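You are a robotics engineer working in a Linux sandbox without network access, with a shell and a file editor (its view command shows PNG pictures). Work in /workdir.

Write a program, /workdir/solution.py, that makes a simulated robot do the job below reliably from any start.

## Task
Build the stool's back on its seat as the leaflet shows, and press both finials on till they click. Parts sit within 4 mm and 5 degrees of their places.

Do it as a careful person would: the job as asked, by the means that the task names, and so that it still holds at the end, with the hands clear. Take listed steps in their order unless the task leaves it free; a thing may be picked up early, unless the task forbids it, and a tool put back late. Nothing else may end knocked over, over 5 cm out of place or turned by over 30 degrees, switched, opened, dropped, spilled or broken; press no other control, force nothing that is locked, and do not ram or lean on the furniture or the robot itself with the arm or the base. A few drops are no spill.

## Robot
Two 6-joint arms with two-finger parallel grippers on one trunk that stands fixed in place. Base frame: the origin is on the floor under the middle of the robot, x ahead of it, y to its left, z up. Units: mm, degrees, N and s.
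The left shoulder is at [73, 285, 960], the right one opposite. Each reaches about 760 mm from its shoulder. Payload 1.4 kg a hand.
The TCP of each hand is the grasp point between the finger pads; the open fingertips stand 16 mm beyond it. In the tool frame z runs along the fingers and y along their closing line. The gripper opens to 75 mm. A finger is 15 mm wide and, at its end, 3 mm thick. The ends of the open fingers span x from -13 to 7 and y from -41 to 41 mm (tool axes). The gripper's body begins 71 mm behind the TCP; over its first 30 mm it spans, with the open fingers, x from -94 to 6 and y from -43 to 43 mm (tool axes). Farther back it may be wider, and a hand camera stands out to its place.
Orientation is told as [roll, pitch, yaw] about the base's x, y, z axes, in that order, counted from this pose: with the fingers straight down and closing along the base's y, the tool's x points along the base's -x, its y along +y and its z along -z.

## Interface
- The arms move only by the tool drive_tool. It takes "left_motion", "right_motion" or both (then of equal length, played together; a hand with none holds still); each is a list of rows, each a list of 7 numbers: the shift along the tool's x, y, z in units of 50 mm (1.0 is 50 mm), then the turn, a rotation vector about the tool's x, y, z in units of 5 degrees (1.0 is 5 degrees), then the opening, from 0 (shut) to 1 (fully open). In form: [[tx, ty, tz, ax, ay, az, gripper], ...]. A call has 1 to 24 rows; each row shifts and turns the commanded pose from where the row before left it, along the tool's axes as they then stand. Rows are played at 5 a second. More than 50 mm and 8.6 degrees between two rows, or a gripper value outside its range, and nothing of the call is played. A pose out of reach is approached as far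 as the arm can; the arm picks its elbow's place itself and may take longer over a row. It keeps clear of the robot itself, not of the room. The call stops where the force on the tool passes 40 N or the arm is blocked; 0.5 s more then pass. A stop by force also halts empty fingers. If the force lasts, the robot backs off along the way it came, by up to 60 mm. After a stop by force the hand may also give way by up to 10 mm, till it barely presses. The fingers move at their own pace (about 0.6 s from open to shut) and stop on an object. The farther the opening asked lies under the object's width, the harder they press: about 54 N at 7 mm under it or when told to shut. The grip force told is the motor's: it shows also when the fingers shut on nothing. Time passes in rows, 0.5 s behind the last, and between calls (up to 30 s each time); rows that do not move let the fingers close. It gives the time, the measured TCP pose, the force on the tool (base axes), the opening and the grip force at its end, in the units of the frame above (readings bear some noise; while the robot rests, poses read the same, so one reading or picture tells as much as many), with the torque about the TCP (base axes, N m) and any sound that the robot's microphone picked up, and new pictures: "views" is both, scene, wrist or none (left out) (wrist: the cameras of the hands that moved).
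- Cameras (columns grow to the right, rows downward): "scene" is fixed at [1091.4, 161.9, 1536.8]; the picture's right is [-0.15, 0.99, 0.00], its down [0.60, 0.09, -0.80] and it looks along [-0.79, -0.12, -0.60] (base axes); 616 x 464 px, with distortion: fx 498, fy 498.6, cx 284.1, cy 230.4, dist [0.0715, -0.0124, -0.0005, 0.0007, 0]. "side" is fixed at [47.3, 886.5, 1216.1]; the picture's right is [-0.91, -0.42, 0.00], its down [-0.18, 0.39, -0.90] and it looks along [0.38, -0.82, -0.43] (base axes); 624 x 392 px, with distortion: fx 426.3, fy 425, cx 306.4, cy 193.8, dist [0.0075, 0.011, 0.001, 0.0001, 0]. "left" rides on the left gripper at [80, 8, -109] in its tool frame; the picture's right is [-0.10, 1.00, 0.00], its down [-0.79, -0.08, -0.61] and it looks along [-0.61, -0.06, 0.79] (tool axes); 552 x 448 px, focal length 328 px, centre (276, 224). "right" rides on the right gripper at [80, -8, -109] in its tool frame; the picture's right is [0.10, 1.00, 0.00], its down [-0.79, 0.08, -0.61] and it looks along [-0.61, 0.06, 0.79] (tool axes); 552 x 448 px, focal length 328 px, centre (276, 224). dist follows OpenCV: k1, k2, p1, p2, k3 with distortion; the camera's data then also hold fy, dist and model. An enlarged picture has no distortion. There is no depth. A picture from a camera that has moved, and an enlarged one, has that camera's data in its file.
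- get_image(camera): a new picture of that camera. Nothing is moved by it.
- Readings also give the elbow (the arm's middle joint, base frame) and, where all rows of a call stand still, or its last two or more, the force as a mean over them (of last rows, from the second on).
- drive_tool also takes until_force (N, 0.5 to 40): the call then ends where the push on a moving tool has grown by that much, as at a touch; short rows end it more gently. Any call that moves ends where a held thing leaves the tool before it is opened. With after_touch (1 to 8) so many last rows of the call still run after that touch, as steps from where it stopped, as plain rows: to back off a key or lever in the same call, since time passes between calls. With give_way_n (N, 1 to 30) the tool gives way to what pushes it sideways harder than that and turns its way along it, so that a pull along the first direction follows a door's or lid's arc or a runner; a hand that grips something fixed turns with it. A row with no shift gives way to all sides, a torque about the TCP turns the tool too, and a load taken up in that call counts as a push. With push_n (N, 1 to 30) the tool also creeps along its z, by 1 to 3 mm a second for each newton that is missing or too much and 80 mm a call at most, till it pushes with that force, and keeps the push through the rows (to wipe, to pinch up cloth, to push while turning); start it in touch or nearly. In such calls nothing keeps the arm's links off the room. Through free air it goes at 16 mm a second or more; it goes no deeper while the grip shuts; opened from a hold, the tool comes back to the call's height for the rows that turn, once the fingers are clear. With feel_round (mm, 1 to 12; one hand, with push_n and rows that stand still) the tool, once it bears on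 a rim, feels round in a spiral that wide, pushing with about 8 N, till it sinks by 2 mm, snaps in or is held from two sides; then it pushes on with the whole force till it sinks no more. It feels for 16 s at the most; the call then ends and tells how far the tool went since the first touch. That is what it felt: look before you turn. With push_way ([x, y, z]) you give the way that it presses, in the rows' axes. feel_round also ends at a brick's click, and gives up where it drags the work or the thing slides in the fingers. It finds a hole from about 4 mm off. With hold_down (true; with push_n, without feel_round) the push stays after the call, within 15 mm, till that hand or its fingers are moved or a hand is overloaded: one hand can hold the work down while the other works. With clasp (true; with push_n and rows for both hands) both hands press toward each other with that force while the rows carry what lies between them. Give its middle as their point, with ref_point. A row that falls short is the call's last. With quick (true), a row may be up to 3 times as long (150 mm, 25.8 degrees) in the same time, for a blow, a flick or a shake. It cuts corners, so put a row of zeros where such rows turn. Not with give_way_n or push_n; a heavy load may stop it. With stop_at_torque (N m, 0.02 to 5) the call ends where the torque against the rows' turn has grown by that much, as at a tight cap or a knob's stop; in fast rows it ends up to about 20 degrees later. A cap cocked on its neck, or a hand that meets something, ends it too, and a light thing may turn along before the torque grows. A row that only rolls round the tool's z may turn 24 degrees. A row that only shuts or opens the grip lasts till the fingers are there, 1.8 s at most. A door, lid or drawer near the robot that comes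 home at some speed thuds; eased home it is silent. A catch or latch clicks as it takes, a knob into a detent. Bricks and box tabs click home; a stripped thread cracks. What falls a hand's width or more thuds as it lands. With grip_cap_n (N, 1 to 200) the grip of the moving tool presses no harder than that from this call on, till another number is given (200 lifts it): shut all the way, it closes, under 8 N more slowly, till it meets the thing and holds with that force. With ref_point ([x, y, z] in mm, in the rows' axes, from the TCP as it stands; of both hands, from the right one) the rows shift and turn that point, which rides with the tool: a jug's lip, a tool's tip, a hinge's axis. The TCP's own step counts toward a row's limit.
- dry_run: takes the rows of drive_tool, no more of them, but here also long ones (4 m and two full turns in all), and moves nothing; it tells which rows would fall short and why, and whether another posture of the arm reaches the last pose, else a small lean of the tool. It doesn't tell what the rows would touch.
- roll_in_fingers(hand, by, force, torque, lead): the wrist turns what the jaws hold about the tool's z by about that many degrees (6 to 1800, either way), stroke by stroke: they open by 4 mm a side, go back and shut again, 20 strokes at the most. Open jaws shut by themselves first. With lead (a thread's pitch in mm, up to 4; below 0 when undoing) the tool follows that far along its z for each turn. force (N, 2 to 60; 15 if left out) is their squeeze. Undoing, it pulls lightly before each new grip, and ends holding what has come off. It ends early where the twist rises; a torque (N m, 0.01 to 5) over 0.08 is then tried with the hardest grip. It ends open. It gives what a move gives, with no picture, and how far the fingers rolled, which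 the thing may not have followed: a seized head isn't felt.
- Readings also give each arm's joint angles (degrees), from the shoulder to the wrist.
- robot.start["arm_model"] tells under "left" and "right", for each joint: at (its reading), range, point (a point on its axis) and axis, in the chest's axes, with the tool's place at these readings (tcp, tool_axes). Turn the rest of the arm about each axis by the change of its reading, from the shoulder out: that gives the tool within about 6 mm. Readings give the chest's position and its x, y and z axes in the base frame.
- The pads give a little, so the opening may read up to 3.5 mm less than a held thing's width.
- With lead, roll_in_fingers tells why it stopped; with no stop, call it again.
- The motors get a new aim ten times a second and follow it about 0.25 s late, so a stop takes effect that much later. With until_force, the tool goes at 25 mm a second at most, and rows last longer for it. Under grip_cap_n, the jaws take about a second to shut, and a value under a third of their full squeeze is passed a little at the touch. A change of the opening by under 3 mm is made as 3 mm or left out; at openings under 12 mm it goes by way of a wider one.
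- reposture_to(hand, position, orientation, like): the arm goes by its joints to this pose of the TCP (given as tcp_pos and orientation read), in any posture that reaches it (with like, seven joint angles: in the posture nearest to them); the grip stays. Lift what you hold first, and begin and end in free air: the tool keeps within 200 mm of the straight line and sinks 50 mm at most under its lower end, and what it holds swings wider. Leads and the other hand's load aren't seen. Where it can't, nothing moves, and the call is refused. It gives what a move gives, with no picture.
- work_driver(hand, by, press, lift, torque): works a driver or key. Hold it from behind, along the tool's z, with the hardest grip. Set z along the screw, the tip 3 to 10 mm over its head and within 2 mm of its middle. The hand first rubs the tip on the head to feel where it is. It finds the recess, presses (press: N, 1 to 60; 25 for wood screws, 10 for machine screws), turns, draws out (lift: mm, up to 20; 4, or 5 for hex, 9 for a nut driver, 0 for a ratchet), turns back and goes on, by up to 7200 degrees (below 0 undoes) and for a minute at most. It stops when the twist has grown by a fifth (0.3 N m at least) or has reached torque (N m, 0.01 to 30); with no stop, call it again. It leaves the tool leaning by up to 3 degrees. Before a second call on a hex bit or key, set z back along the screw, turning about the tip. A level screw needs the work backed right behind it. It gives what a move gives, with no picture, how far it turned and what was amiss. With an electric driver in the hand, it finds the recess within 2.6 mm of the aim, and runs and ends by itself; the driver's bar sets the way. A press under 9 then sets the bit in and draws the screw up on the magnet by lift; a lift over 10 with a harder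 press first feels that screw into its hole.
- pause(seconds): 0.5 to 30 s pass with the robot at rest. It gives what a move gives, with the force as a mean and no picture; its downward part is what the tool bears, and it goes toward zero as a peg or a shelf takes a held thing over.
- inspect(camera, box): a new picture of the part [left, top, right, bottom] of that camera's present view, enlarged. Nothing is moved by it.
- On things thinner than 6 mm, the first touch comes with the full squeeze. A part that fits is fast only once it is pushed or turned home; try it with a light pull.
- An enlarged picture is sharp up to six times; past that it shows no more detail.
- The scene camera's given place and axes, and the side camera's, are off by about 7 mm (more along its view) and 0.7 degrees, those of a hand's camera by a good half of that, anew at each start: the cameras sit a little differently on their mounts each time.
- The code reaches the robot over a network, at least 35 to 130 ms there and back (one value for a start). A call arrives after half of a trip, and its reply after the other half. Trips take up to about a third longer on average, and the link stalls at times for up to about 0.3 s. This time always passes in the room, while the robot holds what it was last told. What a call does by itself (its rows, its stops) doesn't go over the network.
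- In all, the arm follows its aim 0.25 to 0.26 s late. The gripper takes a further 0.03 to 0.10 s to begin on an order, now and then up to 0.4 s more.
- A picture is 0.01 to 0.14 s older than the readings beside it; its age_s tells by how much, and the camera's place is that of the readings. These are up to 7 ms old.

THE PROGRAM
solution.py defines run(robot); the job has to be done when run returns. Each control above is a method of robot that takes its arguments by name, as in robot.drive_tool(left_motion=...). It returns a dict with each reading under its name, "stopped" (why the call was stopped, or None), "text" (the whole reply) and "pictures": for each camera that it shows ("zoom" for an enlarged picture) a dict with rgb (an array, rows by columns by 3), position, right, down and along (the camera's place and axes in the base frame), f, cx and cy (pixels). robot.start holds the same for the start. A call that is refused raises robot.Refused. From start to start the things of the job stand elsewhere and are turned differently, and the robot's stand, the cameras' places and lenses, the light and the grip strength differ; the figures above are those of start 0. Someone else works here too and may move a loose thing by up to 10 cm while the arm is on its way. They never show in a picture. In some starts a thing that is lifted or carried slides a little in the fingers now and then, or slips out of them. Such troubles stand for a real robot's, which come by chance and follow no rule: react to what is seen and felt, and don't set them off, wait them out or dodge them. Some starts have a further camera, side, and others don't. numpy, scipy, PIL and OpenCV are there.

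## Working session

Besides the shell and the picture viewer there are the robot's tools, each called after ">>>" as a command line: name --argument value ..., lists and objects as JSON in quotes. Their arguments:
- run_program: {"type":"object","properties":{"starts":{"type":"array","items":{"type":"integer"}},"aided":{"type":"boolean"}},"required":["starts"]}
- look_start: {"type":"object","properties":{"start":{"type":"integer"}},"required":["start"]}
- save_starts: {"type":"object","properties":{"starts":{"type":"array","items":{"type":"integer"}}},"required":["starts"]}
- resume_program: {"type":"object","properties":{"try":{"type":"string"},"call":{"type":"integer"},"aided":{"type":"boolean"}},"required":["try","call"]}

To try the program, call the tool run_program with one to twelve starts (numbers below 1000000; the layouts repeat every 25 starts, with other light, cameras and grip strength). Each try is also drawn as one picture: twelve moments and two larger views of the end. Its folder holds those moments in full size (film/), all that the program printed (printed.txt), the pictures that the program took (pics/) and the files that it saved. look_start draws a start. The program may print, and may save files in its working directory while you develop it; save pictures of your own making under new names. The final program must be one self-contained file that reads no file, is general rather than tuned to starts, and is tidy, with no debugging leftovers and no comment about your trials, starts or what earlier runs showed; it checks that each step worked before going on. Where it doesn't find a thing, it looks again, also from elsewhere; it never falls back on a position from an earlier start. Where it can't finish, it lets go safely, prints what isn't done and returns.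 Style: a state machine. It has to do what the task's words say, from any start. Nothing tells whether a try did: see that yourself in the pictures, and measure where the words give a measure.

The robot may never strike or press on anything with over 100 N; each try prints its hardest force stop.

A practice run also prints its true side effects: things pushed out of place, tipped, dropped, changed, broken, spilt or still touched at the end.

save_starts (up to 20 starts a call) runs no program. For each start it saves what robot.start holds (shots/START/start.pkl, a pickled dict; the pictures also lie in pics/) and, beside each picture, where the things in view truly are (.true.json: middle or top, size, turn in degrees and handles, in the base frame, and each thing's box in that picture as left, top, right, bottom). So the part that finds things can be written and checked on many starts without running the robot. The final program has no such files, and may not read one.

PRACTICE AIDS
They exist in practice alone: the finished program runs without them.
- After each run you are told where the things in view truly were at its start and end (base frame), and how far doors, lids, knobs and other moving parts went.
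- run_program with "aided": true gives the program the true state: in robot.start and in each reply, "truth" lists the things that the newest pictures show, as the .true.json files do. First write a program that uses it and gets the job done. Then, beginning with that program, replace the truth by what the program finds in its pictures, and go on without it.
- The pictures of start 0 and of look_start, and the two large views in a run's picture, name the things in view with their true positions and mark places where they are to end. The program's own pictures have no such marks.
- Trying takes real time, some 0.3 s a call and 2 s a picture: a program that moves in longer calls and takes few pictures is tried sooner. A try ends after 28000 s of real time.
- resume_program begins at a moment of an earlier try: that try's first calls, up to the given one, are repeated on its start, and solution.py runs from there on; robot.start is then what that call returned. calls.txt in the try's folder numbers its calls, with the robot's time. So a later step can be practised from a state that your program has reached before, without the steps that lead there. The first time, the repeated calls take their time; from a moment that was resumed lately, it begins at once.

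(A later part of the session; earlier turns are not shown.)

```bash
cd /workdir; cat src/b_see.py src/c_parts.py
```

```text
# ---------------------------------------------------------------------------------------- pictures

HOLE_ANGLES = (np.arange(8) - 3.5) * 19.571
HOLES = 132.0 * heading(HOLE_ANGLES)
HOLE_RADII = np.array([9.0] + [6.3] * 6 + [9.0])
HOLE_SHADOWS = HOLES - 0.6 * UP   # the dark disc of a hole lies a little under its rim
TABLE = -28.0
FOCAL, PICTURE = 328.5, np.array([552, 448])
PALE_HUE, BROWN_HUE, RED_HUE = 65.0, 46.0, 20.0


def eye_pose(eye, target, roll=0.0, above=16.0):
    """A hand camera's pose that shows the target in the part of the picture that the fingers leave free."""
    along = unit(np.asarray(target, float) - eye)
    right = unit(np.cross(UP, along))
    axes = np.stack([right, np.cross(along, right), along], -1)
    return frame(eye, axes=axes) @ spun(roll) @ frame(turn=[-above, 0, 0])


def rays(camera, points):
    """Where points lie in a camera's view, as tangents."""
    local = (points - place(camera)[..., None, :]) @ camera[..., :3, :3]
    return local[..., :2] / np.maximum(local[..., 2:], 1.0)


def hue_and_strength(rgb):
    logs = np.log(rgb + 4)
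    a, b = logs[..., 0] - logs[..., 1], logs[..., 1] - logs[..., 2]
    return np.degrees(np.arctan2(b, a)), np.hypot(a, b)


class View:
    """A picture of a hand camera, with the readings at which it was taken."""

    def __init__(self, arm, picture):
        self.arm, self.play = arm, arm.play
        self.joints = arm.joints_at(picture_pose(picture) @ inverse(arm.mount))
        if np.isnan(self.joints).any():
            self.joints = arm.joints
        self.rgb = np.asarray(picture["rgb"])
        self.focal, self.centre = picture["f"], np.array([picture["cx"], picture["cy"]]) - 0.5
        self.jitter = np.zeros(len(ERROR_SPREAD))
        self.layers = {}

    @property
    def tool(self):
        return self.arm.pose_at(self.joints, self.play, self.arm.error + self.jitter)

    @property
    def camera(self):
        return self.tool @ self.arm.lens()

    def pixels(self, points):
        return rays(self.camera, points) * self.focal + self.centre

    def sample(self, image, pixels):
        return cv2.remap(image, pixels.astype(np.float32), None, cv2.INTER_LINEAR, borderMode=cv2.BORDER_CONSTANT)

    def layer(self, hue):
        """The picture's colours, and as a fourth channel how well they fit wood or paint of this hue."""
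        if hue not in self.layers:
            rgb = cv2.GaussianBlur(self.rgb.astype(np.float32), (0, 0), 0.7) / self.arm.white.astype(np.float32)
            hues, strength = hue_and_strength(rgb)
            fit = np.exp(-0.5 * ((hues - hue) / 8) ** 4 / (1 + ((hues - hue) / 12) ** 2))
            fit *= np.clip((strength - 0.15) / 0.12, 0, 1) * np.clip((rgb[..., 0] - 25) / 30, 0, 1)
            self.layers[hue] = np.dstack([rgb, fit]).astype(np.float32)
        return self.layers[hue]

    def plan(self, image, low, high, height, step):
        """A level plane as the picture shows it, and the points of that plane."""
        x, y = np.meshgrid(np.arange(low[0], high[0], step), np.arange(low[1], high[1], step), indexing="ij")
        points = np.stack([x, y, np.full(x.shape, height)], -1)
        return self.sample(image, self.pixels(points)), points

    def dark_discs(self, low, high, step=0.5):
        """Points of the seat's plane at which a round hole shows."""
        red = self.rgb[..., 0].astype(np.float32)
        red = cv2.GaussianBlur(red, (0, 0), 0.5 * max(1, self.focal / FOCAL))
        plan, points = self.plan(red + 1, low, high, HOLE_SHADOWS[0, 2], step)
        found = []
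        for radius in np.unique(HOLE_RADII):
            half = int((radius + 3.5) / step)
            distance = np.hypot(*np.mgrid[-half:half + 1, -half:half + 1]) * step
            disc = np.clip((distance - radius) / 1.5 + 0.5, 0, 1).astype(np.float32)
            match = cv2.matchTemplate(plan, disc, cv2.TM_CCOEFF_NORMED)
            for i, j in np.argwhere((match > 0.8) & (match == cv2.dilate(match, np.ones((9, 9)))))[:200]:
                patch, peak = plan[i:i + 2 * half + 1, j:j + 2 * half + 1], match[i - 1:i + 2, j - 1:j + 2]
                rim = patch[disc == 1]
                if peak.size < 9 or patch.min() < 0.5 or patch[disc == 0].mean() > 0.62 * rim.mean() or rim.mean() < 25:
                    continue
                slope = np.array([peak[2, 1] - peak[0, 1], peak[1, 2] - peak[1, 0], 0]) / 2
                bend = 2 * peak[1, 1] - np.array([peak[2, 1] + peak[0, 1], peak[1, 2] + peak[1, 0], 0]) + 1e-6
                found.append((peak[1, 1], points[i + half, j + half] + step * slope / bend))
        discs = []
        for _, point in sorted(found, key=lambda pair: -pair[0]):
            discs += [point] if all(norm(point - other) > 10 for other in discs) else []
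        return np.array(discs).reshape(-1, 3)


# ------------------------------------------------------------------------------------- calibration

class Sighting:
    """The holes that one view showed; it outlives the picture."""

    def __init__(self, view):
        self.joints, self.play = view.joints, view.play
        self.holes, self.seen = np.arange(8), np.zeros((8, 2))
        self.noise = 0.25 / view.focal + 0.12 / norm(HOLES - place(view.camera))

    def linear(self, arm):
        """The holes' predicted rays, their slopes by the arm's errors, and their own scatter."""
        errors = arm.error + np.vstack([np.zeros(len(arm.error)), 0.01 * np.eye(len(arm.error))])
        cameras = arm.pose_at(self.joints, self.play, errors) @ arm.lens(errors)
        predicted = rays(cameras, HOLE_SHADOWS[self.holes]).reshape(len(errors), -1)
        slopes = (predicted[1:] - predicted[0]).T / 0.01
        scatter = slopes * VIEW_SPREAD ** 2 @ slopes.T + np.diag(np.repeat(self.noise[self.holes], 2) ** 2)
        return predicted[0], slopes, scatter


def match_holes(predicted, covariance, seen):
    """Pairs holes with seen discs so that as many as possible agree with one another."""
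    best = 0, {}
    for seed in [(hole, disc) for hole in range(len(predicted) // 2) for disc in range(len(seen))]:
        mean, spread, pairs, worth = predicted, covariance, {}, 0
        while len(pairs) < len(predicted) // 2:
            blocks = np.array([spread[k:k + 2, k:k + 2] for k in range(0, len(mean), 2)]) + 1e-12 * np.eye(2)
            misses = seen - mean.reshape(-1, 1, 2)
            costs = np.einsum("hdi,hij,hdj->hd", misses, np.linalg.inv(blocks), misses)
            costs[list(pairs)], costs[:, list(pairs.values())] = np.inf, np.inf
            doubt = costs + np.log(np.linalg.det(blocks))[:, None]
            hole, disc = np.unravel_index(np.where(costs < 16, doubt, np.inf).argmin(), costs.shape) if pairs else seed
            if not costs[hole, disc] < 16:
                break
            gain = spread[:, 2 * hole:2 * hole + 2] @ np.linalg.inv(blocks[hole])
            mean, spread = mean + gain @ misses[hole, disc], spread - gain @ spread[2 * hole:2 * hole + 2]
            pairs[hole], worth = disc, worth + 17 - costs[hole, disc]
        best = max(best, (worth, pairs), key=lambda pair: pair[0])
    return best[1]


def calibrate(arm, rounds=2):
    """Fits the arm's errors to all of its sightings."""
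    for _ in range(rounds):
        knowledge, pull = np.diag(arm.spread ** -2.0), (arm.expected - arm.error) / arm.spread ** 2
        for sighting in arm.sightings:
            predicted, slopes, scatter = sighting.linear(arm)
            weighted = np.linalg.solve(scatter, slopes).T
            knowledge, pull = knowledge + weighted @ slopes, pull + weighted @ (sighting.seen.ravel() - predicted)
        arm.doubt = np.linalg.inv(knowledge)
        arm.error = arm.error + arm.doubt @ pull


def register(view, holes=range(8), least=2):
    """Ties a view to the open holes that it shows, and returns their numbers."""
    arm, sighting = view.arm, Sighting(view)
    reach = 25 if len(arm.sightings) > 2 else 90
    seen = rays(view.camera, view.dark_discs(HOLES.min(0) - reach, HOLES.max(0) + reach))
    sighting.holes = np.array(holes, int)
    if min(len(seen), len(sighting.holes)) < least:
        return []
    predicted, slopes, scatter = sighting.linear(arm)
    rough = 3 if arm.sightings else 30
    pairs = match_holes(predicted, 2 * slopes @ arm.doubt @ slopes.T + rough * scatter, seen)
    if len(pairs) < least:
        return []
    sighting.holes, sighting.seen = sighting.holes[list(pairs)], seen[list(pairs.values())]
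    arm.sightings.append(sighting)
    calibrate(arm, 1 if len(arm.sightings) > 5 else 3)
    predicted, slopes, scatter = sighting.linear(arm)
    view.jitter = VIEW_SPREAD ** 2 * (slopes.T @ np.linalg.solve(scatter, sighting.seen.ravel() - predicted))
    return list(sighting.holes)


def find_arc(view):
    """The shift and turn of the arc of holes in a view whose frame is still a guess, or None."""
    discs = view.dark_discs((-260, -380), (420, 380), step=1.0)
    best = 0, None
    for yaw in range(-40, 41, 4):
        pattern = apply(spun(yaw), HOLES)
        for shift in (discs[:, None] - pattern).reshape(-1, 3):
            misses = norm((pattern + shift)[:, None] - discs).min(1)
            best = max(best, (np.exp(-(misses / 20) ** 2).sum() - abs(yaw) / 60, frame(shift) @ spun(yaw)),
                       key=lambda pair: pair[0])
    return best[1] if best[0] > 5.5 else None


def find_fingertips(views):
    """The camera's shift on the tool, from views of the open fingertips in front of the seat; or None."""
    arm = views[0].arm
    warmth = np.max([view.rgb / arm.white @ [1, 0, -1] for view in views], 0).astype(np.float32)
    warmth = cv2.GaussianBlur(warmth, (0, 0), 0.6)
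    tips = FINGERTIP + np.outer([-1, 1], [0, arm.width / 2 + 1.5, 0])
    sights = []
    for left, top in (rays(arm.mount, tips) * FOCAL + views[0].centre - [28, 32]).astype(int):
        patch = cv2.resize(warmth[top:top + 64, left:left + 56], None, fx=4, fy=4, interpolation=cv2.INTER_CUBIC)
        dark = patch < (np.median(patch[:40]) + np.percentile(patch[150:], 12)) / 2
        count, labels = cv2.connectedComponents(dark.astype(np.uint8))
        finger = dark & (labels == np.bincount(labels[-1][dark[-1]], minlength=count).argmax())
        row = finger.any(1).argmax()
        if not 0 < row < 215 or not 11 < finger[row + 40].sum() / 4 < 21:
            return None
        pixel = [left + (np.nonzero(finger[row + 4:row + 16])[1].mean() + 0.5) / 4 - 0.5, top + row / 4 - 0.5]
        sights.append(arm.mount[:3, :3] @ np.r_[(pixel - views[0].centre) / FOCAL, 1])
    sights = np.array(sights)
    depths, misfit = np.linalg.lstsq(np.c_[-sights[0], sights[1]], tips[1] - tips[0], rcond=None)[:2]
    return (tips - sights * depths[:, None]).mean(0) - place(arm.mount) if misfit[0] < 6 else None


def table_white(views):
    """The colour of the grey table top beside the seat, scaled to a mean of one."""
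    ring = np.concatenate([radius * heading(np.arange(-100, 101, 3)) + TABLE * UP for radius in (195, 215, 235)])
    colours = np.vstack([view.sample(view.rgb, view.pixels(ring[None]))[0] for view in views]).astype(float)
    colours = colours[(colours.min(1) > 50) & (colours.max(1) < 250) & (hue_and_strength(colours)[1] < 0.38)]
    return np.median(colours / colours.mean(1, keepdims=True), 0) if len(colours) > 20 else np.ones(3)


# ------------------------------------------------------------------------------------------- parts

class Part:
    """A part's shape: points on its edges, each with the normals of the two faces that meet there."""

    def __init__(self, name, hue, edges, balls):
        self.name, self.hue, self.balls = name, hue, np.array(balls, float)
        self.points, self.first, self.second = np.moveaxis(np.array(edges), 1, 0)

    def outline(self, eye):
        """The edge points on the outline as seen from eye (in the part's frame), and their outward normals."""
        first, second = ((normals * (eye - self.points)).sum(1) for normals in (self.first, self.second))
        edge = first * second < 0
        normals = self.first * abs(second)[:, None] + self.second * abs(first)[:, None]
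        return self.points[edge], unit(normals[edge])


def turned_part(name, profile, spacing):
    """A part turned on a lathe, from its heights and radii; the origin is the middle of its lower end."""
    profile = np.array(profile, float)
    corners = np.vstack([[0, 0], profile, [profile[-1, 0], 0]])
    faces = unit(np.diff(corners, axis=0)) * [1, -1]

    def normal(face, angle):
        return face[0] * heading(angle) + face[1] * UP

    edges = []
    for start, end, face in zip(corners[:-1], corners[1:], faces):
        count = round(norm(end - start) / spacing) * (face[0] > 0.3)
        for height, radius in start + np.outer((np.arange(count) + 0.5) / max(count, 1), end - start):
            edges += [(radius * heading(a) + height * UP, normal(face, a - 5), normal(face, a + 5))
                      for a in np.arange(0, 360, 10)]
    for (height, radius), below, above in zip(profile, faces[:-1], faces[1:]):
        if below[0] * above[1] > below[1] * above[0]:
            edges += [(radius * heading(a) + height * UP, normal(below, a), normal(above, a))
                      for a in np.linspace(0, 360, int(2 * np.pi * radius / 2.0), endpoint=False)]
    widest = profile[:, 1].max()
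    heights = np.linspace(profile[0, 1], profile[-1, 0] - profile[-1, 1], int(profile[-1, 0] / widest) + 1)
    balls = [[0, 0, height, np.interp(height + np.array([-4, 0, 4]), *profile.T).max()] for height in heights]
    part = Part(name, PALE_HUE, edges, balls)
    part.length, part.width = profile[-1, 0], 2 * widest
    return part


SPINDLE = turned_part("spindle", [(0, 3.5), (5, 6), (22, 6), (52, 8.4), (78, 8.4), (158, 5), (164, 2.75)], 5)
POST = turned_part("post", [(0, 6), (4, 8), (22, 8), (22, 12), (36, 12), (42.5, 9.5), (59, 12), (88, 12), (134, 9.5),
                            (142, 13), (150, 13), (150, 8), (180, 8), (183, 6.5), (183, 5), (191, 5), (194, 3.5)], 5)
RACK_TOP, RACK_FLOOR, HOLE_FLOOR = -3.0, -23.0, -22.0


def edge_scores(view, part, poses, points, normals, reach):
    """How well the picture shows an edge of this part at each point, for each pose; and where it is hidden."""
    local = (inverse(view.camera) @ poses).astype(np.float32)
    spots, turned = apply(local, points.astype(np.float32)), normals.astype(np.float32) @ local[:, :3, :3].transpose(0, 2, 1)
    tangents = spots[..., :2] / np.maximum(spots[..., 2:], 1)
    pixels, outward = tangents * view.focal + view.centre, unit(turned[..., :2] - tangents * turned[..., 2:])
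    deep, inner, outer, far = (view.sample(view.layer(part.hue), pixels + way * outward)
                               for way in (-reach - 1.5, -reach, reach, reach + 1.5))
    step = np.log((inner[..., :3] + 12) / (outer[..., :3] + 12))
    mean = step.mean(-1, keepdims=True)
    contrast = np.sqrt(0.3 * mean[..., 0] ** 2 + 1.5 * ((step - mean) ** 2).sum(-1))
    hidden = (deep[..., 0] < 70) & (deep[..., 0] - deep[..., 2] < 12)
    scores = np.sqrt(deep[..., 3]) * (0.7 * contrast / (contrast + 0.12) + 0.3 * (1 - far[..., 3]))
    return np.where(hidden, 0.3, scores), hidden


def fit(part, views, pose, spread, about=None, keep=None, rounds=22):
    """The pose near this one whose outline the views show best, and the share of the outline that they show.

    spread is the doubt in shift and turn along the axes of the frame about; keep picks the points to use.
    """
    about = frame(place(pose)) if about is None else about
    spread = np.array(spread, float)

    def posed(changes):
        return about @ frame(changes[:, :3] * spread[:3], changes[:, 3:] * spread[3:]) @ inverse(about) @ pose

    def outlines(best):
        for view in views:
            points, normals = part.outline(place(inverse(best) @ view.camera))
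            wanted = np.ones(len(points), bool) if keep is None else keep(apply(best, points))
            pixels = view.pixels(apply(best, points))
            wanted &= ((pixels > 0) & (pixels < view.rgb.shape[1::-1])).all(1)
            if wanted.sum() > 5:
                yield view, points[wanted], normals[wanted]

    trials = np.vstack([np.zeros(6), 1.2 * CHANCE.normal(size=(1200, 6))]) * (spread > 0)
    for number, reach in enumerate(np.geomspace(3.5, 1.0, rounds)):
        if number % 6 == 0:
            shown = list(outlines(posed(trials[:1])[0]))
        poses, worth = posed(trials), -0.25 * (trials ** 2).sum(1)
        for view, points, normals in shown:
            worth += edge_scores(view, part, poses, points, normals, reach)[0].sum(1)
        elite = trials[np.argsort(-worth)[:max(12, 40 - 2 * number)]]
        a, b, c = elite[CHANCE.integers(len(elite), size=(3, 130))]
        noise = CHANCE.normal(size=a.shape) * (CHANCE.random(a.shape) < 0.35) * 0.6 * 0.85 ** number
        trials = np.vstack([elite, a + CHANCE.uniform(0, 0.9, (len(a), 1)) * (b - c) + noise * (spread > 0)])
    best = posed(trials[:4].mean(0)[None])
    results = [edge_scores(view, part, best, points, normals, 1.3) for view, points, normals in outlines(best[0])]
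    seen = np.concatenate([scores[~hidden] for scores, hidden in results] + [np.zeros(3)])
    return best[0], (seen > 0.45).mean()


def above(height):
    return lambda points: points[:, 2] > height


def lean(pose):
    return np.degrees(np.arccos(np.clip(pose[2, 2], -1, 1)))


def peaks(image, least, apart):
    """The local maxima of an image that reach least, highest first."""
    tops = np.argwhere((image >= least) & (image == cv2.dilate(image, np.ones((apart, apart)))))
    return [tuple(top) for top in tops[np.argsort(-image[tuple(tops.T)])]]


def find_pegs(views, low, high):
    """The spindles and posts that stand between two corners, as pairs of part and pose."""
    columns = []
    for height in np.arange(12, 130, 13):
        plans = [view.plan(view.layer(PALE_HUE), low, high, height, 2.0) for view in views]
        pale = [np.where(plan[..., 0] < 50, 0.5, plan[..., 3]) for plan, _ in plans]
        columns.append(np.prod(np.array(pale) + 0.05, 0) ** (1.5 / len(views)))
    standing, points = cv2.GaussianBlur(np.mean(columns, 0).astype(np.float32), (0, 0), 1.5), plans[0][1]
    pegs = []
    for spot in peaks(standing, 0.45, 15)[:14]:
        foot = frame(np.r_[points[spot][:2], RACK_FLOOR])
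        trials = [fit(part, views, foot, [3, 3, 1, 0.8, 0.8, 0], keep=above(RACK_TOP + 3), rounds=12) + (part,)
                  for part in (SPINDLE, POST)]
        pegs.append(max(trials, key=lambda trial: trial[1]))
    return [(part, pose, quality) for pose, quality, part in sorted(pegs, key=lambda peg: -peg[1])]
```

```bash
cd /workdir; cat src/d_job.py src/e_pegs.py src/dbg.py dev/x3.py; cat tools/b.sh tools/replay.py tools/rp.py tools/fits.py tools/mm.py
```

```text
# ----------------------------------------------------------------------------------------- the job

SEAT_BOX = np.array([[-146.0, -161, TABLE], [161, 161, 0]])
ARC_MIDDLE = np.array([95.0, 0, 0])


class Bench:
    """The two arms, their cameras and what is known to stand round them."""

    def __init__(self, robot):
        self.robot = robot
        self.left, self.right = Arm(robot, "left"), Arm(robot, "right")
        self.space = Space([self.left, self.right])
        self.space.boxes["table"] = np.array([[-600, -1200, TABLE - 100], [900, 1200, TABLE]])
        self.space.boxes["unseen"] = np.array([[-600, -1200, TABLE], [900, 1200, 165]])

    def other(self, arm):
        return self.right if arm is self.left else self.left

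    def picture(self, arm, around=None):
        """A new view; with around, enlarged to show those points."""
        if around is None:
            return View(arm, self.robot.get_image(camera=arm.name)["pictures"][arm.name])
        pixels = rays(arm.pose @ arm.lens(), around) * FOCAL + PICTURE / 2
        size = PICTURE * np.clip(((np.ptp(pixels, axis=0) + 40) / PICTURE).max(), 0.25, 1)
        low = np.clip((pixels.min(0) + pixels.max(0) - size) / 2, 0, PICTURE - size)
        box = [int(edge) for edge in np.r_[low, low + size]]
        return View(arm, self.robot.inspect(camera=arm.name, box=box)["pictures"]["zoom"])

    def eye_joints(self, arm, target, azimuth, elevation, distance, roll=0.0, above=16.0):
        toward_eye = np.cos(np.radians(elevation)) * heading(azimuth) + np.sin(np.radians(elevation)) * UP
        return arm.solve(eye_pose(target + distance * toward_eye, target, roll, above) @ inverse(arm.lens()))

    def go_look(self, arm, target, azimuth, elevation, distance, roll=0.0, above=16.0, gap=25):
        """Brings the camera to the place nearest to the wanted one that is free; False if there is none."""
        wanted = np.array([azimuth, elevation, distance, roll, above])
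        changes = np.vstack([np.zeros(5), CHANCE.normal(size=(160, 5)) * np.linspace(0.2, 1.6, 160)[:, None]])
        places = wanted + changes[np.argsort(norm(changes))] * [12, 7, 0.12 * distance, 12, 2.5]
        joints = np.array([self.eye_joints(arm, target, *spot) for spot in places])
        for goal in joints[self.space.usable(arm, joints, gap) & (room(joints) > 7)][:3]:
            try:
                waypoints = self.space.route(arm, goal)
            except Trouble:
                continue
            arm.sweep(waypoints)
            return True
        return False

    def park(self, arm):
        self.space.travel(arm, np.array([-12.0, -12, 100, 62, 90, 0]))

    def find_seat(self):
        """Finds the arc of holes and makes it the frame of all places."""
        arm = self.left
        for target in [(70, 0, 0), (70, 140, 0), (70, -140, 0), (200, 0, 0), (-30, 0, 0)]:
            if not self.go_look(arm, np.array(target, float), 170, 53, 420):
                continue
            view = self.picture(arm)
            arc = find_arc(view)
            if arc is None:
                continue
            for each in (self.left, self.right):
                each.expected[SHIFT] = apply(inverse(arc), (SHOULDERS[each.name] - FIRST_LOOK)[None])[0]
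                each.expected[0] = -each.side * turn_of(arc)[2]
                each.spread[0], each.spread[SHIFT] = 5, 35
                each.error, each.doubt = each.expected.copy(), np.diag(each.spread ** 2)
            if register(view, least=6):
                return view
            for each in (self.left, self.right):
                each.error[SHIFT], each.error[0] = SHOULDERS[each.name] - FIRST_LOOK, 0
        raise Trouble("the seat's holes were not found")

    def learn_arm(self, arm, views):
        """Looks at the holes from several sides, to learn the arm's errors and the camera's place and tint."""
        home = bearing(arm.foot - ARC_MIDDLE)
        for azimuth, elevation, distance, roll in [
                (0, 55, 380, 0), (-28, 45, 330, 25), (25, 40, 330, -25), (0, 55, 290, 35), (-8, 22, 260, 0),
                (-35, 30, 270, -20), (15, 50, 300, 0), (-15, 35, 300, 10), (0, 45, 350, -15)]:
            if len(views) < 5 and self.go_look(arm, ARC_MIDDLE, home + arm.side * azimuth, elevation, distance, roll):
                view = self.picture(arm)
                views += [view] if register(view, least=5) else []
        if len(views) < 4:
            raise Trouble(f"the {arm.name} arm's errors could not be learnt")
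        arm.white, close_views = table_white(views), []
        for azimuth in (0, 20, -20, 35):
            if self.go_look(arm, np.zeros(3), home + azimuth, 48, 250, above=6):
                close_views.append(self.picture(arm))
                shift = find_fingertips(close_views)
                if shift is not None:
                    arm.expected[LENS_SHIFT], arm.spread[LENS_SHIFT] = shift, [0.7, 0.4, 0.9]
                    calibrate(arm, 3)
                    register(close_views[-1])
                    return views + close_views
        raise Trouble(f"the {arm.name} fingertips were not found")


class PegWork:
    """Takes the spindles and posts from the rack and stands them in the seat, with the right hand."""

    GRIP_HEIGHT = {"spindle": 67.0, "post": 73.0}
    HOVER = 7.0

    def __init__(self, bench):
        self.bench, self.space, self.arm, self.helper = bench, bench.space, bench.right, bench.left
        self.loose, self.standing = {}, {}
        self.held = None

    def open_holes(self):
        return [hole for hole in range(8) if hole not in self.standing]

    def note(self, name, part, pose):
        self.space.things[name] = moved_balls(pose, part.balls)

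    def survey(self, middle):
        views = []
        for azimuth in (155, 205, 118):
            if self.bench.go_look(self.arm, middle + 40 * UP, azimuth, 50, 400, above=17):
                views.append(self.bench.picture(self.arm))
                register(views[-1])
        for number, (part, pose, quality) in enumerate(find_pegs(views, middle - 150, middle + 150)):
            if quality > 0.4:
                self.loose[f"peg {number}"] = part, frame(np.r_[place(pose)[:2], RACK_FLOOR])
                self.note(f"peg {number}", *self.loose[f"peg {number}"])
        return views

    def grasps(self, part, foot, tilts, rise):
        """Hand poses on a peg that stands at foot which the arm can take, each with its cost."""
        point = foot + self.GRIP_HEIGHT[part.name] * UP
        swings, tilts = (grid.ravel() for grid in np.meshgrid(np.arange(-50, 51, 5), tilts))
        poses = hand_pose(point, bearing(point - self.arm.foot) + swings, tilts)
        joints = self.arm.solve(np.array([poses, frame(rise * UP) @ poses, poses @ frame([0, 0, -45])]))
        good = room(joints).min(0) > 4
        if not good.any():
            return []
        gaps = self.space.clearance(self.arm, joints[:, good], part.width + 26).min(0)
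        costs = (swings[good] / 30) ** 2 + ((tilts[good] - 56) / 6) ** 2 + (np.minimum(gaps - 12, 0) / 3) ** 2
        return [option for option, gap in zip(zip(costs, tilts[good], poses[good]), gaps) if gap > 2]

    def pick(self, hole):
        arm, part = self.arm, POST if hole in (0, 7) else SPINDLE
        at_hole = {}
        for cost, tilt, _ in self.grasps(part, HOLES[hole] + HOLE_FLOOR * UP, np.arange(50, 67, 2), 55):
            at_hole[tilt] = min(cost, at_hole.get(tilt, np.inf))
        options = [(cost + at_hole[tilt] + norm(place(pose) - arm.foot) / 300, name, grasp)
                   for name, (kind, pose) in self.loose.items() if kind is part
                   for cost, tilt, grasp in self.grasps(part, place(pose), list(at_hole), 40)]
        if not options:
            raise Trouble(f"no {part.name} can be reached")
        _, name, grasp = min(options, key=lambda option: option[0])
        pose = self.loose[name][1]
        arm.opening = part.width + 26
        self.space.travel(arm, arm.solve(grasp @ frame([0, 0, -50])))
        view = self.bench.picture(arm)
        facing = frame(place(pose) + 60 * UP) @ spun(bearing(grasp[:3, 2]))
        seen, quality = fit(part, [view], pose, [1.5, 4, 1, 1, 0.6, 0], facing, above(RACK_TOP + 3))
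        if quality < 0.4:
            raise Trouble(f"the {part.name} is not where it stood")
        height = np.array([[0, 0, self.GRIP_HEIGHT[part.name]]])
        grasp = frame((apply(seen, height) - apply(pose, height))[0] * [1, 1, 0]) @ grasp
        arm.glide_to(grasp @ frame([0, 0, -12]), 16)
        arm.approach(grasp, -12 * grasp[:3, 2], 2.0, tries=2)
        arm.grip(0)
        if abs(arm.width - (16 if part is SPINDLE else 23)) > 4.5:
            raise Trouble(f"the {part.name} was not gripped")
        self.held = part, inverse(arm.pose) @ frame(apply(arm.pose, np.zeros((1, 3)))[0] - height[0])
        del self.loose[name], self.space.things[name]
        arm.load = moved_balls(self.held[1], part.balls)
        arm.glide_to(frame(42 * UP) @ arm.pose_at(arm.joints), 7)

    def upright(self, tip, yaw):
        """The hand's pose, near the heading yaw, in which the held peg stands upright on tip."""
        in_hand = self.held[1]
        pose = frame(tip) @ inverse(in_hand)
        return frame(tip) @ spun(yaw - bearing(pose[:3, 2])) @ inverse(in_hand)

    def measure(self, hole, spread):
        """Finds the held peg against its hole with both cameras, and notes how it sits in the hand."""
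        arm, (part, in_hand) = self.arm, self.held
        guess = arm.pose_at(arm.joints) @ in_hand
        around = np.vstack([HOLES[hole] - 15 * UP, apply(guess, part.balls[:, :3])])
        views = [self.bench.picture(arm), self.bench.picture(self.helper, around)]
        for view in views:
            register(view, self.open_holes(), least=1)
        guess = arm.pose_at(arm.joints) @ in_hand
        pose, quality = fit(part, views, guess, spread, frame(place(arm.pose)) @ spun(bearing(arm.pose[:3, 2])))
        if quality < 0.4:
            raise Trouble(f"the held {part.name} is not seen")
        self.held = part, inverse(arm.pose_at(arm.joints)) @ pose
        arm.load = moved_balls(self.held[1], part.balls)
        return pose

    def insert(self, hole):
        arm, part = self.arm, self.held[0]
        yaws = bearing(HOLES[hole] - arm.foot) + np.array(sorted(range(-50, 51, 5), key=abs))
        joints = arm.solve(np.array([[self.upright(HOLES[hole] + z * UP, yaw) for yaw in yaws] for z in (30, HOLE_FLOOR)]))
        good = room(joints).min(0) > 4
        gaps = self.space.clearance(arm, joints[:, good], part.width + 26, ignore=["seat"]).min(0)
        yaw = yaws[good][np.argmax(np.minimum(gaps, 12))]
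        self.space.travel(arm, arm.solve(self.upright(HOLES[hole] + 28 * UP, yaw)))
        self.bench.go_look(self.helper, HOLES[hole] + 45 * UP, max(yaw + 112, HOLE_ANGLES[hole] + 122) if hole < 6 else yaw + 112, 22, 290, above=12)
        self.measure(hole, [4, 1.5, 4, 1, 3, 0])
        for _ in range(4):
            hover = self.upright(HOLES[hole] + self.HOVER * UP, yaw)
            arm.approach(hover, 20 * UP, 0.9, place(self.held[1]))
            pose = self.measure(hole, [1.5, 1.2, 1.5, 0.5, 1, 0])
            if norm((place(pose) - HOLES[hole])[:2]) < 1.3 and lean(pose) < 1.5:
                break
        arm.glide_to(self.upright(HOLES[hole] + HOLE_FLOOR * UP, yaw), 4)
        print('down', place(arm.pose_at(arm.joints) @ self.held[1]) - HOLES[hole], arm.force, arm.width)
        arm.grip(part.width + 26)
        self.held, arm.load = None, np.zeros((0, 4))
        arm.glide_to(arm.pose_at(arm.joints) @ frame([0, 0, -50]), 14)
        pose = frame(HOLES[hole] + HOLE_FLOOR * UP)
        views = [self.bench.picture(arm), self.bench.picture(self.helper, apply(pose, part.balls[:, :3]))]
        pose, quality = fit(part, views, pose, [1, 1, 5, 1.5, 1.5, 0], frame(HOLES[hole]), above(2))
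        print('RESULT', hole, place(pose) - HOLES[hole], 'lean %.1f q %.2f' % (lean(pose), quality))
        self.standing[hole] = pose
        self.note(f"hole {hole}", part, pose)


# ===== development only
import pickle, traceback, time
np.set_printoptions(precision=2, suppress=True, linewidth=200)
class Logged:
    def __init__(s, robot):
        s.r = robot; s.start = robot.start; s.Refused = robot.Refused; s.log = []; s.t0 = time.time()
        s.log.append(dict(name='start', kw={}, reply=s.strip(robot.start)))
    def strip(s, r):
        e = {k: v for k, v in r.items() if k != 'pictures'}
        e['pictures'] = {c: {k: v for k, v in p.items() if k != 'rgb'} for c, p in r.get('pictures', {}).items()}
        return e
    def __getattr__(s, name):
        def call(**kw):
            try: r = getattr(s.r, name)(**kw)
            except s.Refused as e:
                s.log.append(dict(name=name, kw=kw, refused=str(e))); print('REFUSED', name, e); raise
            s.log.append(dict(name=name, kw=kw, reply=s.strip(r)))
            if r.get('stopped'): print('STOPPED', len(s.log) - 1, r['stopped'])
            if 'clock' in r: s.clock = r['clock']
            return r
        return call
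    def save(s):
        if type(s.r).__name__ != 'Replay': pickle.dump(s.log, open('log.pkl', 'wb'))
def show(a):
    print(a.name,len(a.sightings),'zero',a.error[ZERO],'foot',a.foot,'lens',a.error[9:15],'sag',a.error[SAG],'white',a.white)
    print('   ',*['%d:%.1f'%(len(s.holes),np.sqrt(((s.seen.ravel()-s.linear(a)[0])**2).mean())*FOCAL) for s in a.sightings])
FITS=[]
_fit=fit
def fit(part,views,pose,spread,*a,**k):
    r=_fit(part,views,pose,spread,*a,**k)
    if k.get('rounds',22)>=20: print('  fit',part.name,'#%d'%(len(views[0].arm.robot.log)-1),place(r[0]),'moved',place(r[0])-place(pose),'axis',np.degrees(r[0][:2,2]),'q %.2f'%r[1])
    if KEEP: FITS.append((part,views,pose,r,len(views[0].arm.robot.log)-1,[v.camera for v in views]))
    return r
KEEP=False
_approach=Arm.approach
def approach(s,pose,back,tolerance=1.0,point=(0,0,0),tries=3):
    n=len(s.robot.log); _approach(s,pose,back,tolerance,point,tries)
    print('  approach',s.name,len(s.robot.log)-n,'miss',(apply(s.pose_at(s.joints),np.array([point]))-apply(pose,np.array([point])))[0],'bias',s.bias)
Arm.approach=approach
def run(robot):
    robot=Logged(robot)
    try:
        b=Bench(robot); L,R=b.left,b.right
        v=b.find_seat(); print('seat',SHOULDERS['left']-L.foot)
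        b.space.boxes['seat']=SEAT_BOX
        b.space.boxes['unseen']=np.array([[-600,-1200,TABLE],[900,-215,175]])
        b.learn_arm(L,[v]); show(L); b.park(L)
        b.learn_arm(R,[]); show(R)
        p=PegWork(b); p.survey(np.array([55.,-320,0])); print([(k.name,place(P)[:2]) for k,P in p.loose.values()])
        del b.space.boxes['unseen']; b.space.boxes['rack']=np.array([[-45,-420,TABLE],[155,-220,RACK_TOP]])
        for hole in (6,5,4,3,2,1,7,0):
            print('HOLE',hole,robot.clock); p.pick(hole); print('  width',R.width,'tilt',lean(R.pose)); p.insert(hole)
        show(R);show(L)
        print('clock',robot.clock)
    except Exception: traceback.print_exc(file=__import__('sys').stdout)
    finally: robot.save()
cd /workdir; cat src/[a-y]_*.py src/dbg.py "$@" > solution.py; python -m py_compile solution.py
import pickle,glob,cv2,numpy as np
class End(BaseException): pass
class Replay:
    replay=True
    class Refused(Exception): pass
    def __init__(s,D,upto=10**9):
        s.log=pickle.load(open(D+'/log.pkl','rb')); s.n=0; s.upto=upto; s.D=D
        num=lambda f:int(f.split('/')[-1].split('_')[0])
        fs={c:sorted(glob.glob(f'{D}/pics/*_{c}.png'),key=num) for c in('left','right','zoom','scene','side')}
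        need={c:sum(c in e.get('reply',{}).get('pictures',{}) for e in s.log) for c in fs}
        for c in fs: fs[c]=[None]*(need[c]-len(fs[c]))+fs[c][max(0,len(fs[c])-need[c]):]
        for e in s.log:
            for c,p in e.get('reply',{}).get('pictures',{}).items(): p['file']=fs[c].pop(0)
        s.start=s.reply(0)
    def reply(s,n):
        r=dict(s.log[n]['reply']); r['pictures']={c:dict(p,rgb=np.ascontiguousarray(cv2.imread(p['file'])[:,:,::-1]) if p['file'] else None) for c,p in r['pictures'].items()}; return r
    def __getattr__(s,name):
        def call(**kw):
            s.n+=1
            if s.n>=len(s.log) or s.n>s.upto: raise End('end of log')
            if s.log[s.n]['name']!=name: raise End(f'diverged at {s.n}: {name} vs {s.log[s.n]["name"]}')
            if 'refused' in s.log[s.n]: raise s.Refused(s.log[s.n]['refused'])
            return s.reply(s.n)
        return call
import sys,time
sys.path.insert(0,'/workdir/tools')
from replay import *
from mont import mont
def build(*files):
    g={}; exec(compile(''.join(open(f).read() for f in files),'sol','exec'),g); return g
def draw(v,pts=None,col=(0,255,0),img=None,r=1):
    im=np.ascontiguousarray(v.rgb[:,:,::-1]).copy() if img is None else img
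    if pts is not None and len(pts):
        for u in v.pixels(np.asarray(pts).reshape(-1,3)):
            if np.isfinite(u).all() and abs(u).max()<5000: cv2.circle(im,tuple((u*16).astype(int).tolist()),int(16*r),col,1,cv2.LINE_AA,4)
    return im
def side_on(v,P,z0,z1,half=22,k=6,axis=(0,0,1)):
    P=np.array(P,float); a=np.array(axis,float); e=np.cross(a,v.camera[:3,3]-P); e/=np.linalg.norm(e)
    z,s=np.meshgrid(np.arange(z1,z0,-1/k),np.arange(-half,half,1/k),indexing='ij')
    im=np.ascontiguousarray(v.sample(v.rgb,v.pixels(P+z[...,None]*a+s[...,None]*e))[:,:,::-1])
    for zz in range(int(np.ceil(z0/10)*10),int(z1),10):
        y=min(int((z1-zz)*k),len(im)-1); im[y,::4]=(0,255,0); cv2.putText(im,str(zz),(0,y-2),0,.4,(0,255,255),1)
    for ss in range(-20,21,5): im[::4,min(int((ss+half)*k),im.shape[1]-1)]=(255,0,0) if ss else (0,0,255)
    return im
def outline(g,v,part,pose,img=None,col=(0,255,0),r=0.8):
    p,n=part.outline(g['place'](g['inverse'](pose)@v.camera)); return draw(v,g['apply'](pose,p),col,img,r)
"""fits.py RUN exp.py first last [cols]: replay and draw the fits between two call numbers"""
import sys,json,io,contextlib; sys.path.insert(0,'/workdir/tools')
from rp import *
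def replay(D,exp,upto=10**9,quiet=True,own=False):
    g=build(D+'/solution.py') if own else build(*sorted(glob.glob('src/[a-y]_*.py')),'src/dbg.py',exp); g['KEEP']=True
    with contextlib.redirect_stdout(io.StringIO() if quiet else sys.stdout):
        try: g['run'](Replay(D,upto))
        except End as e: print(e)
    return g
def pics(g,sel,crop=True,like=False):
    ims=[]
    for part,views,pose,r,n,cams in g['FITS']:
        if not sel(n): continue
        for v,cam in zip(views,cams):
            p,nr=part.outline(g['place'](g['inverse'](r[0])@cam)); u=g['rays'](cam,g['apply'](r[0],p))*v.focal+v.centre
            sc,hid=g['edge_scores'](v,part,(v.camera@g['inverse'](cam)@r[0])[None],p,nr,1.3)
            H,W=v.rgb.shape[:2]; lo=np.clip(u.min(0)-25,0,[W-20,H-20]); hi=np.clip(u.max(0)+25,20,[W,H]); c=(lo+hi)/2; s=max(hi-lo); k=448/s
            M=np.array([[k,0,224-k*c[0]],[0,k,224-k*c[1]]])
            src=v.rgb[:,:,::-1] if not like else cv2.cvtColor((v.layer(part.hue)[...,3]*255).astype(np.uint8),cv2.COLOR_GRAY2BGR)
            im=cv2.warpAffine(np.ascontiguousarray(src),M,(448,448))
            for x,a,h in zip(u@M[:,:2].T+M[:,2],sc[0],hid[0]): cv2.circle(im,tuple((x*16).clip(-1e5,1e5).astype(int).tolist()),14,(255,0,0) if h else (0,255,0) if a>.45 else (0,0,255),-1,cv2.LINE_AA,4)
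            ims.append((im[::-1,::-1].copy(),'#%d %s %.2f'%(n,v.arm.name[0],r[1])))
    return ims
if __name__=='__main__':
    a,b=int(sys.argv[3]),int(sys.argv[4]); g=replay(sys.argv[1],sys.argv[2],b+1,own=sys.argv[2]=='own')
    ims=pics(g,lambda n:a<=n<=b); cv2.imwrite('tmp/a.png',mont(ims,4,448,448)); print(len(ims))
import sys,cv2,numpy as np
sys.path.insert(0,'/workdir/tools')
from mont import mont
out,cols,w,h=sys.argv[1],int(sys.argv[2]),int(sys.argv[3]),int(sys.argv[4])
ims=[(cv2.imread(f),f.split('/')[-1][:-4]) for f in sys.argv[5:]]
cv2.imwrite(out,mont(ims,cols,w,h))
```

View /workdir/start0/pics/000_scene.png

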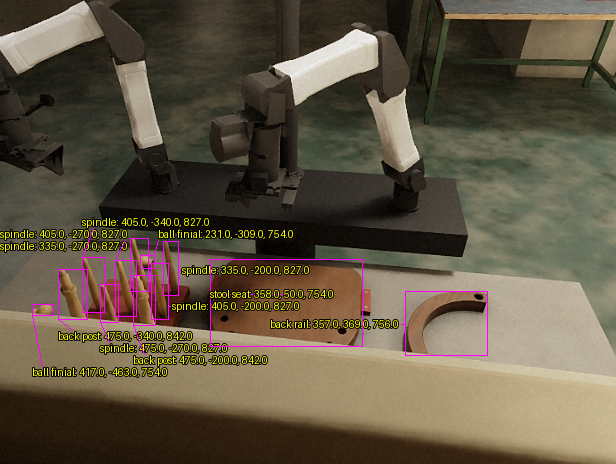

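```bash
cd /workdir; ls runs runs/013*; cat runs/013*/printed.txt | head -80; ls runs/013*/pics; ls dev tools
```

```text
runs:
002_start1
004_start0
005_start1
006_start1
006_start11
007_start1
008_start1
009_start1
010_start0
010_start1
010_start13
010_start7
011_start1
011_start13
012_start13
013_start13

runs/013_start13:
calls.txt
film
film.png
log.pkl
pics
printed.txt
solution.py
seat [462.34 101.4  769.69]
left 6 zero [-0.81  0.02 -0.84  0.11 -1.08  0.95] foot [-399.06  200.42  189.87] lens [-0.11  1.3  -0.72 -0.49 -0.08 -0.  ] sag [ 0.07 -0.23 -0.01] white [1.08 0.99 0.92]
    8:0.4 8:0.6 8:0.5 8:0.4 6:0.5 5:0.9
right 6 zero [-0.61  0.94 -0.14  2.21  0.19 -2.46] foot [-389.07 -398.2   197.5 ] lens [ 4.3  -1.83 -6.08  0.5  -0.01  0.12] sag [-0.03 -0.28  0.2 ] white [1.03 1.01 0.96]
    8:0.9 8:0.9 7:1.2 8:1.0 8:1.2 5:1.4
[('spindle', array([ -18.94, -322.61])), ('spindle', array([  52.4, -393.4])), ('spindle', array([ 123.19, -322.46])), ('spindle', array([  50.64, -252.3 ])), ('spindle', array([ -20.1 , -252.45])), ('spindle', array([  51.84, -322.36])), ('post', array([ 122.44, -391.33])), ('post', array([ 122.71, -253.46]))]
HOLE 6 74.9
  fit spindle #50 [ -17.66 -323.09  -23.84] moved [ 1.28 -0.48 -0.84] axis [-0.07  1.07] q 0.63
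  approach right 2 miss [-0.85 -1.4  -0.87] bias [ 0.33 -0.3  -0.12 -0.46  0.18  0.28]
  width 15.6 tilt 123.53203816466588
  fit spindle #61 [ 85.54 100.72  39.16] moved [ 0.2  -1.14  4.12] axis [ 0.47 -1.51] q 0.54
  approach right 3 miss [-0.53  0.95  2.17] bias [ 0.1   0.32 -0.24 -0.4   0.27  0.17]
  fit spindle #66 [ 84.44 101.01   8.76] moved [-1.45  0.12 -0.26] axis [-0.25  0.23] q 0.55
  approach right 1 miss [-0.09  0.12  0.22] bias [ 0.08  0.45 -0.52 -0.15  0.26  0.26]
  fit spindle #69 [86.63 99.45  7.68] moved [-0.38  0.34  0.4 ] axis [-0.17  0.42] q 0.56
down [  1.02  -0.23 -19.65] [-0.2  -0.29  2.52] 15.6
  fit spindle #74 [ 87.66  99.73 -23.96] moved [ 0.94  0.22 -1.96] axis [-0.21  0.27] q 0.61
RESULT 6 [  0.94   0.22 -23.96] lean 0.3 q 0.61
HOLE 5 133.0
  fit spindle #77 [ -18.46 -252.66  -23.12] moved [ 1.64 -0.21 -0.12] axis [-0.25  1.08] q 0.45
  approach right 2 miss [ 0.82 -0.44  0.06] bias [ 0.36  0.11  0.15 -1.18  0.32  0.23]
  width 15.4 tilt 121.25887027000024
  fit spindle #88 [114.68  68.82  34.3 ] moved [1.63 0.1  3.01] axis [ 0.11 -1.6 ] q 0.40
  approach right 3 miss [0.6  2.14 4.58] bias [ 0.15  0.18  0.42 -0.83  0.43  0.13]
  fit spindle #93 [112.76  67.44  11.57] moved [-2.68  0.33 -0.67] axis [ 0.41 -0.11] q 0.39
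Traceback (most recent call last):
  File "solution.py", line 1007, in run
    print('HOLE',hole,robot.clock); p.pick(hole); print('  width',R.width,'tilt',lean(R.pose)); p.insert(hole)
                                                                                                ~~~~~~~~^^^^^^
  File "solution.py", line 940, in insert
    pose = self.measure(hole, [1.5, 1.2, 1.5, 0.5, 1, 0])
  File "solution.py", line 922, in measure
    raise Trouble(f"the held {part.name} is not seen")
<run_path>.Trouble: the held spindle is not seen
000_left.json
000_left.png
000_right.json
000_right.png
000_scene.json
000_scene.png
000_side.json
000_side.png
003_left.json
003_left.png
007_left.json
007_left.png
011_left.json
011_left.png
014_left.json
014_left.png
018_left.json
018_left.png
022_left.json
022_left.png
028_right.json
028_right.png
032_right.json
032_right.png
036_right.json
036_right.png
040_right.json
040_right.png
043_right.json
043_right.png
047_right.json
047_right.png
051_right.json
051_right.png
055_right.json
055_right.png
059_right.json
059_right.png
063_right.json
063_right.png
076_right.json
076_right.png
077_zoom.json
077_zoom.png
083_right.json
083_right.png
084_zoom.json
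084_zoom.png
086_right.json
086_right.png
087_zoom.json
087_zoom.png
092_right.json
092_right.png
093_zoom.json
093_zoom.png
097_right.json
097_right.png
109_right.json
109_right.png
110_zoom.json
110_zoom.png
116_right.json
116_right.png
117_zoom.json
117_zoom.png
dev:
an1.py
an2.py
an3.py
an4.py
an5.py
an6.py
e1.py
e2.py
e3.py
e4.py
e5.py
kin.py
kin0.py
lib0.py
t1.py
t2.py
t3.py
x1.py
x2.py
x3.py

tools:
b.sh
fits.py
mm.py
mont.py
replay.py
rp.py
```

```bash
cd /workdir; rm -f tmp/a.png; time python tools/fits.py runs/013_start13 own 60 93
```

```text
13
real	0m20.987s
user	0m24.921s
sys	0m1.433s
```

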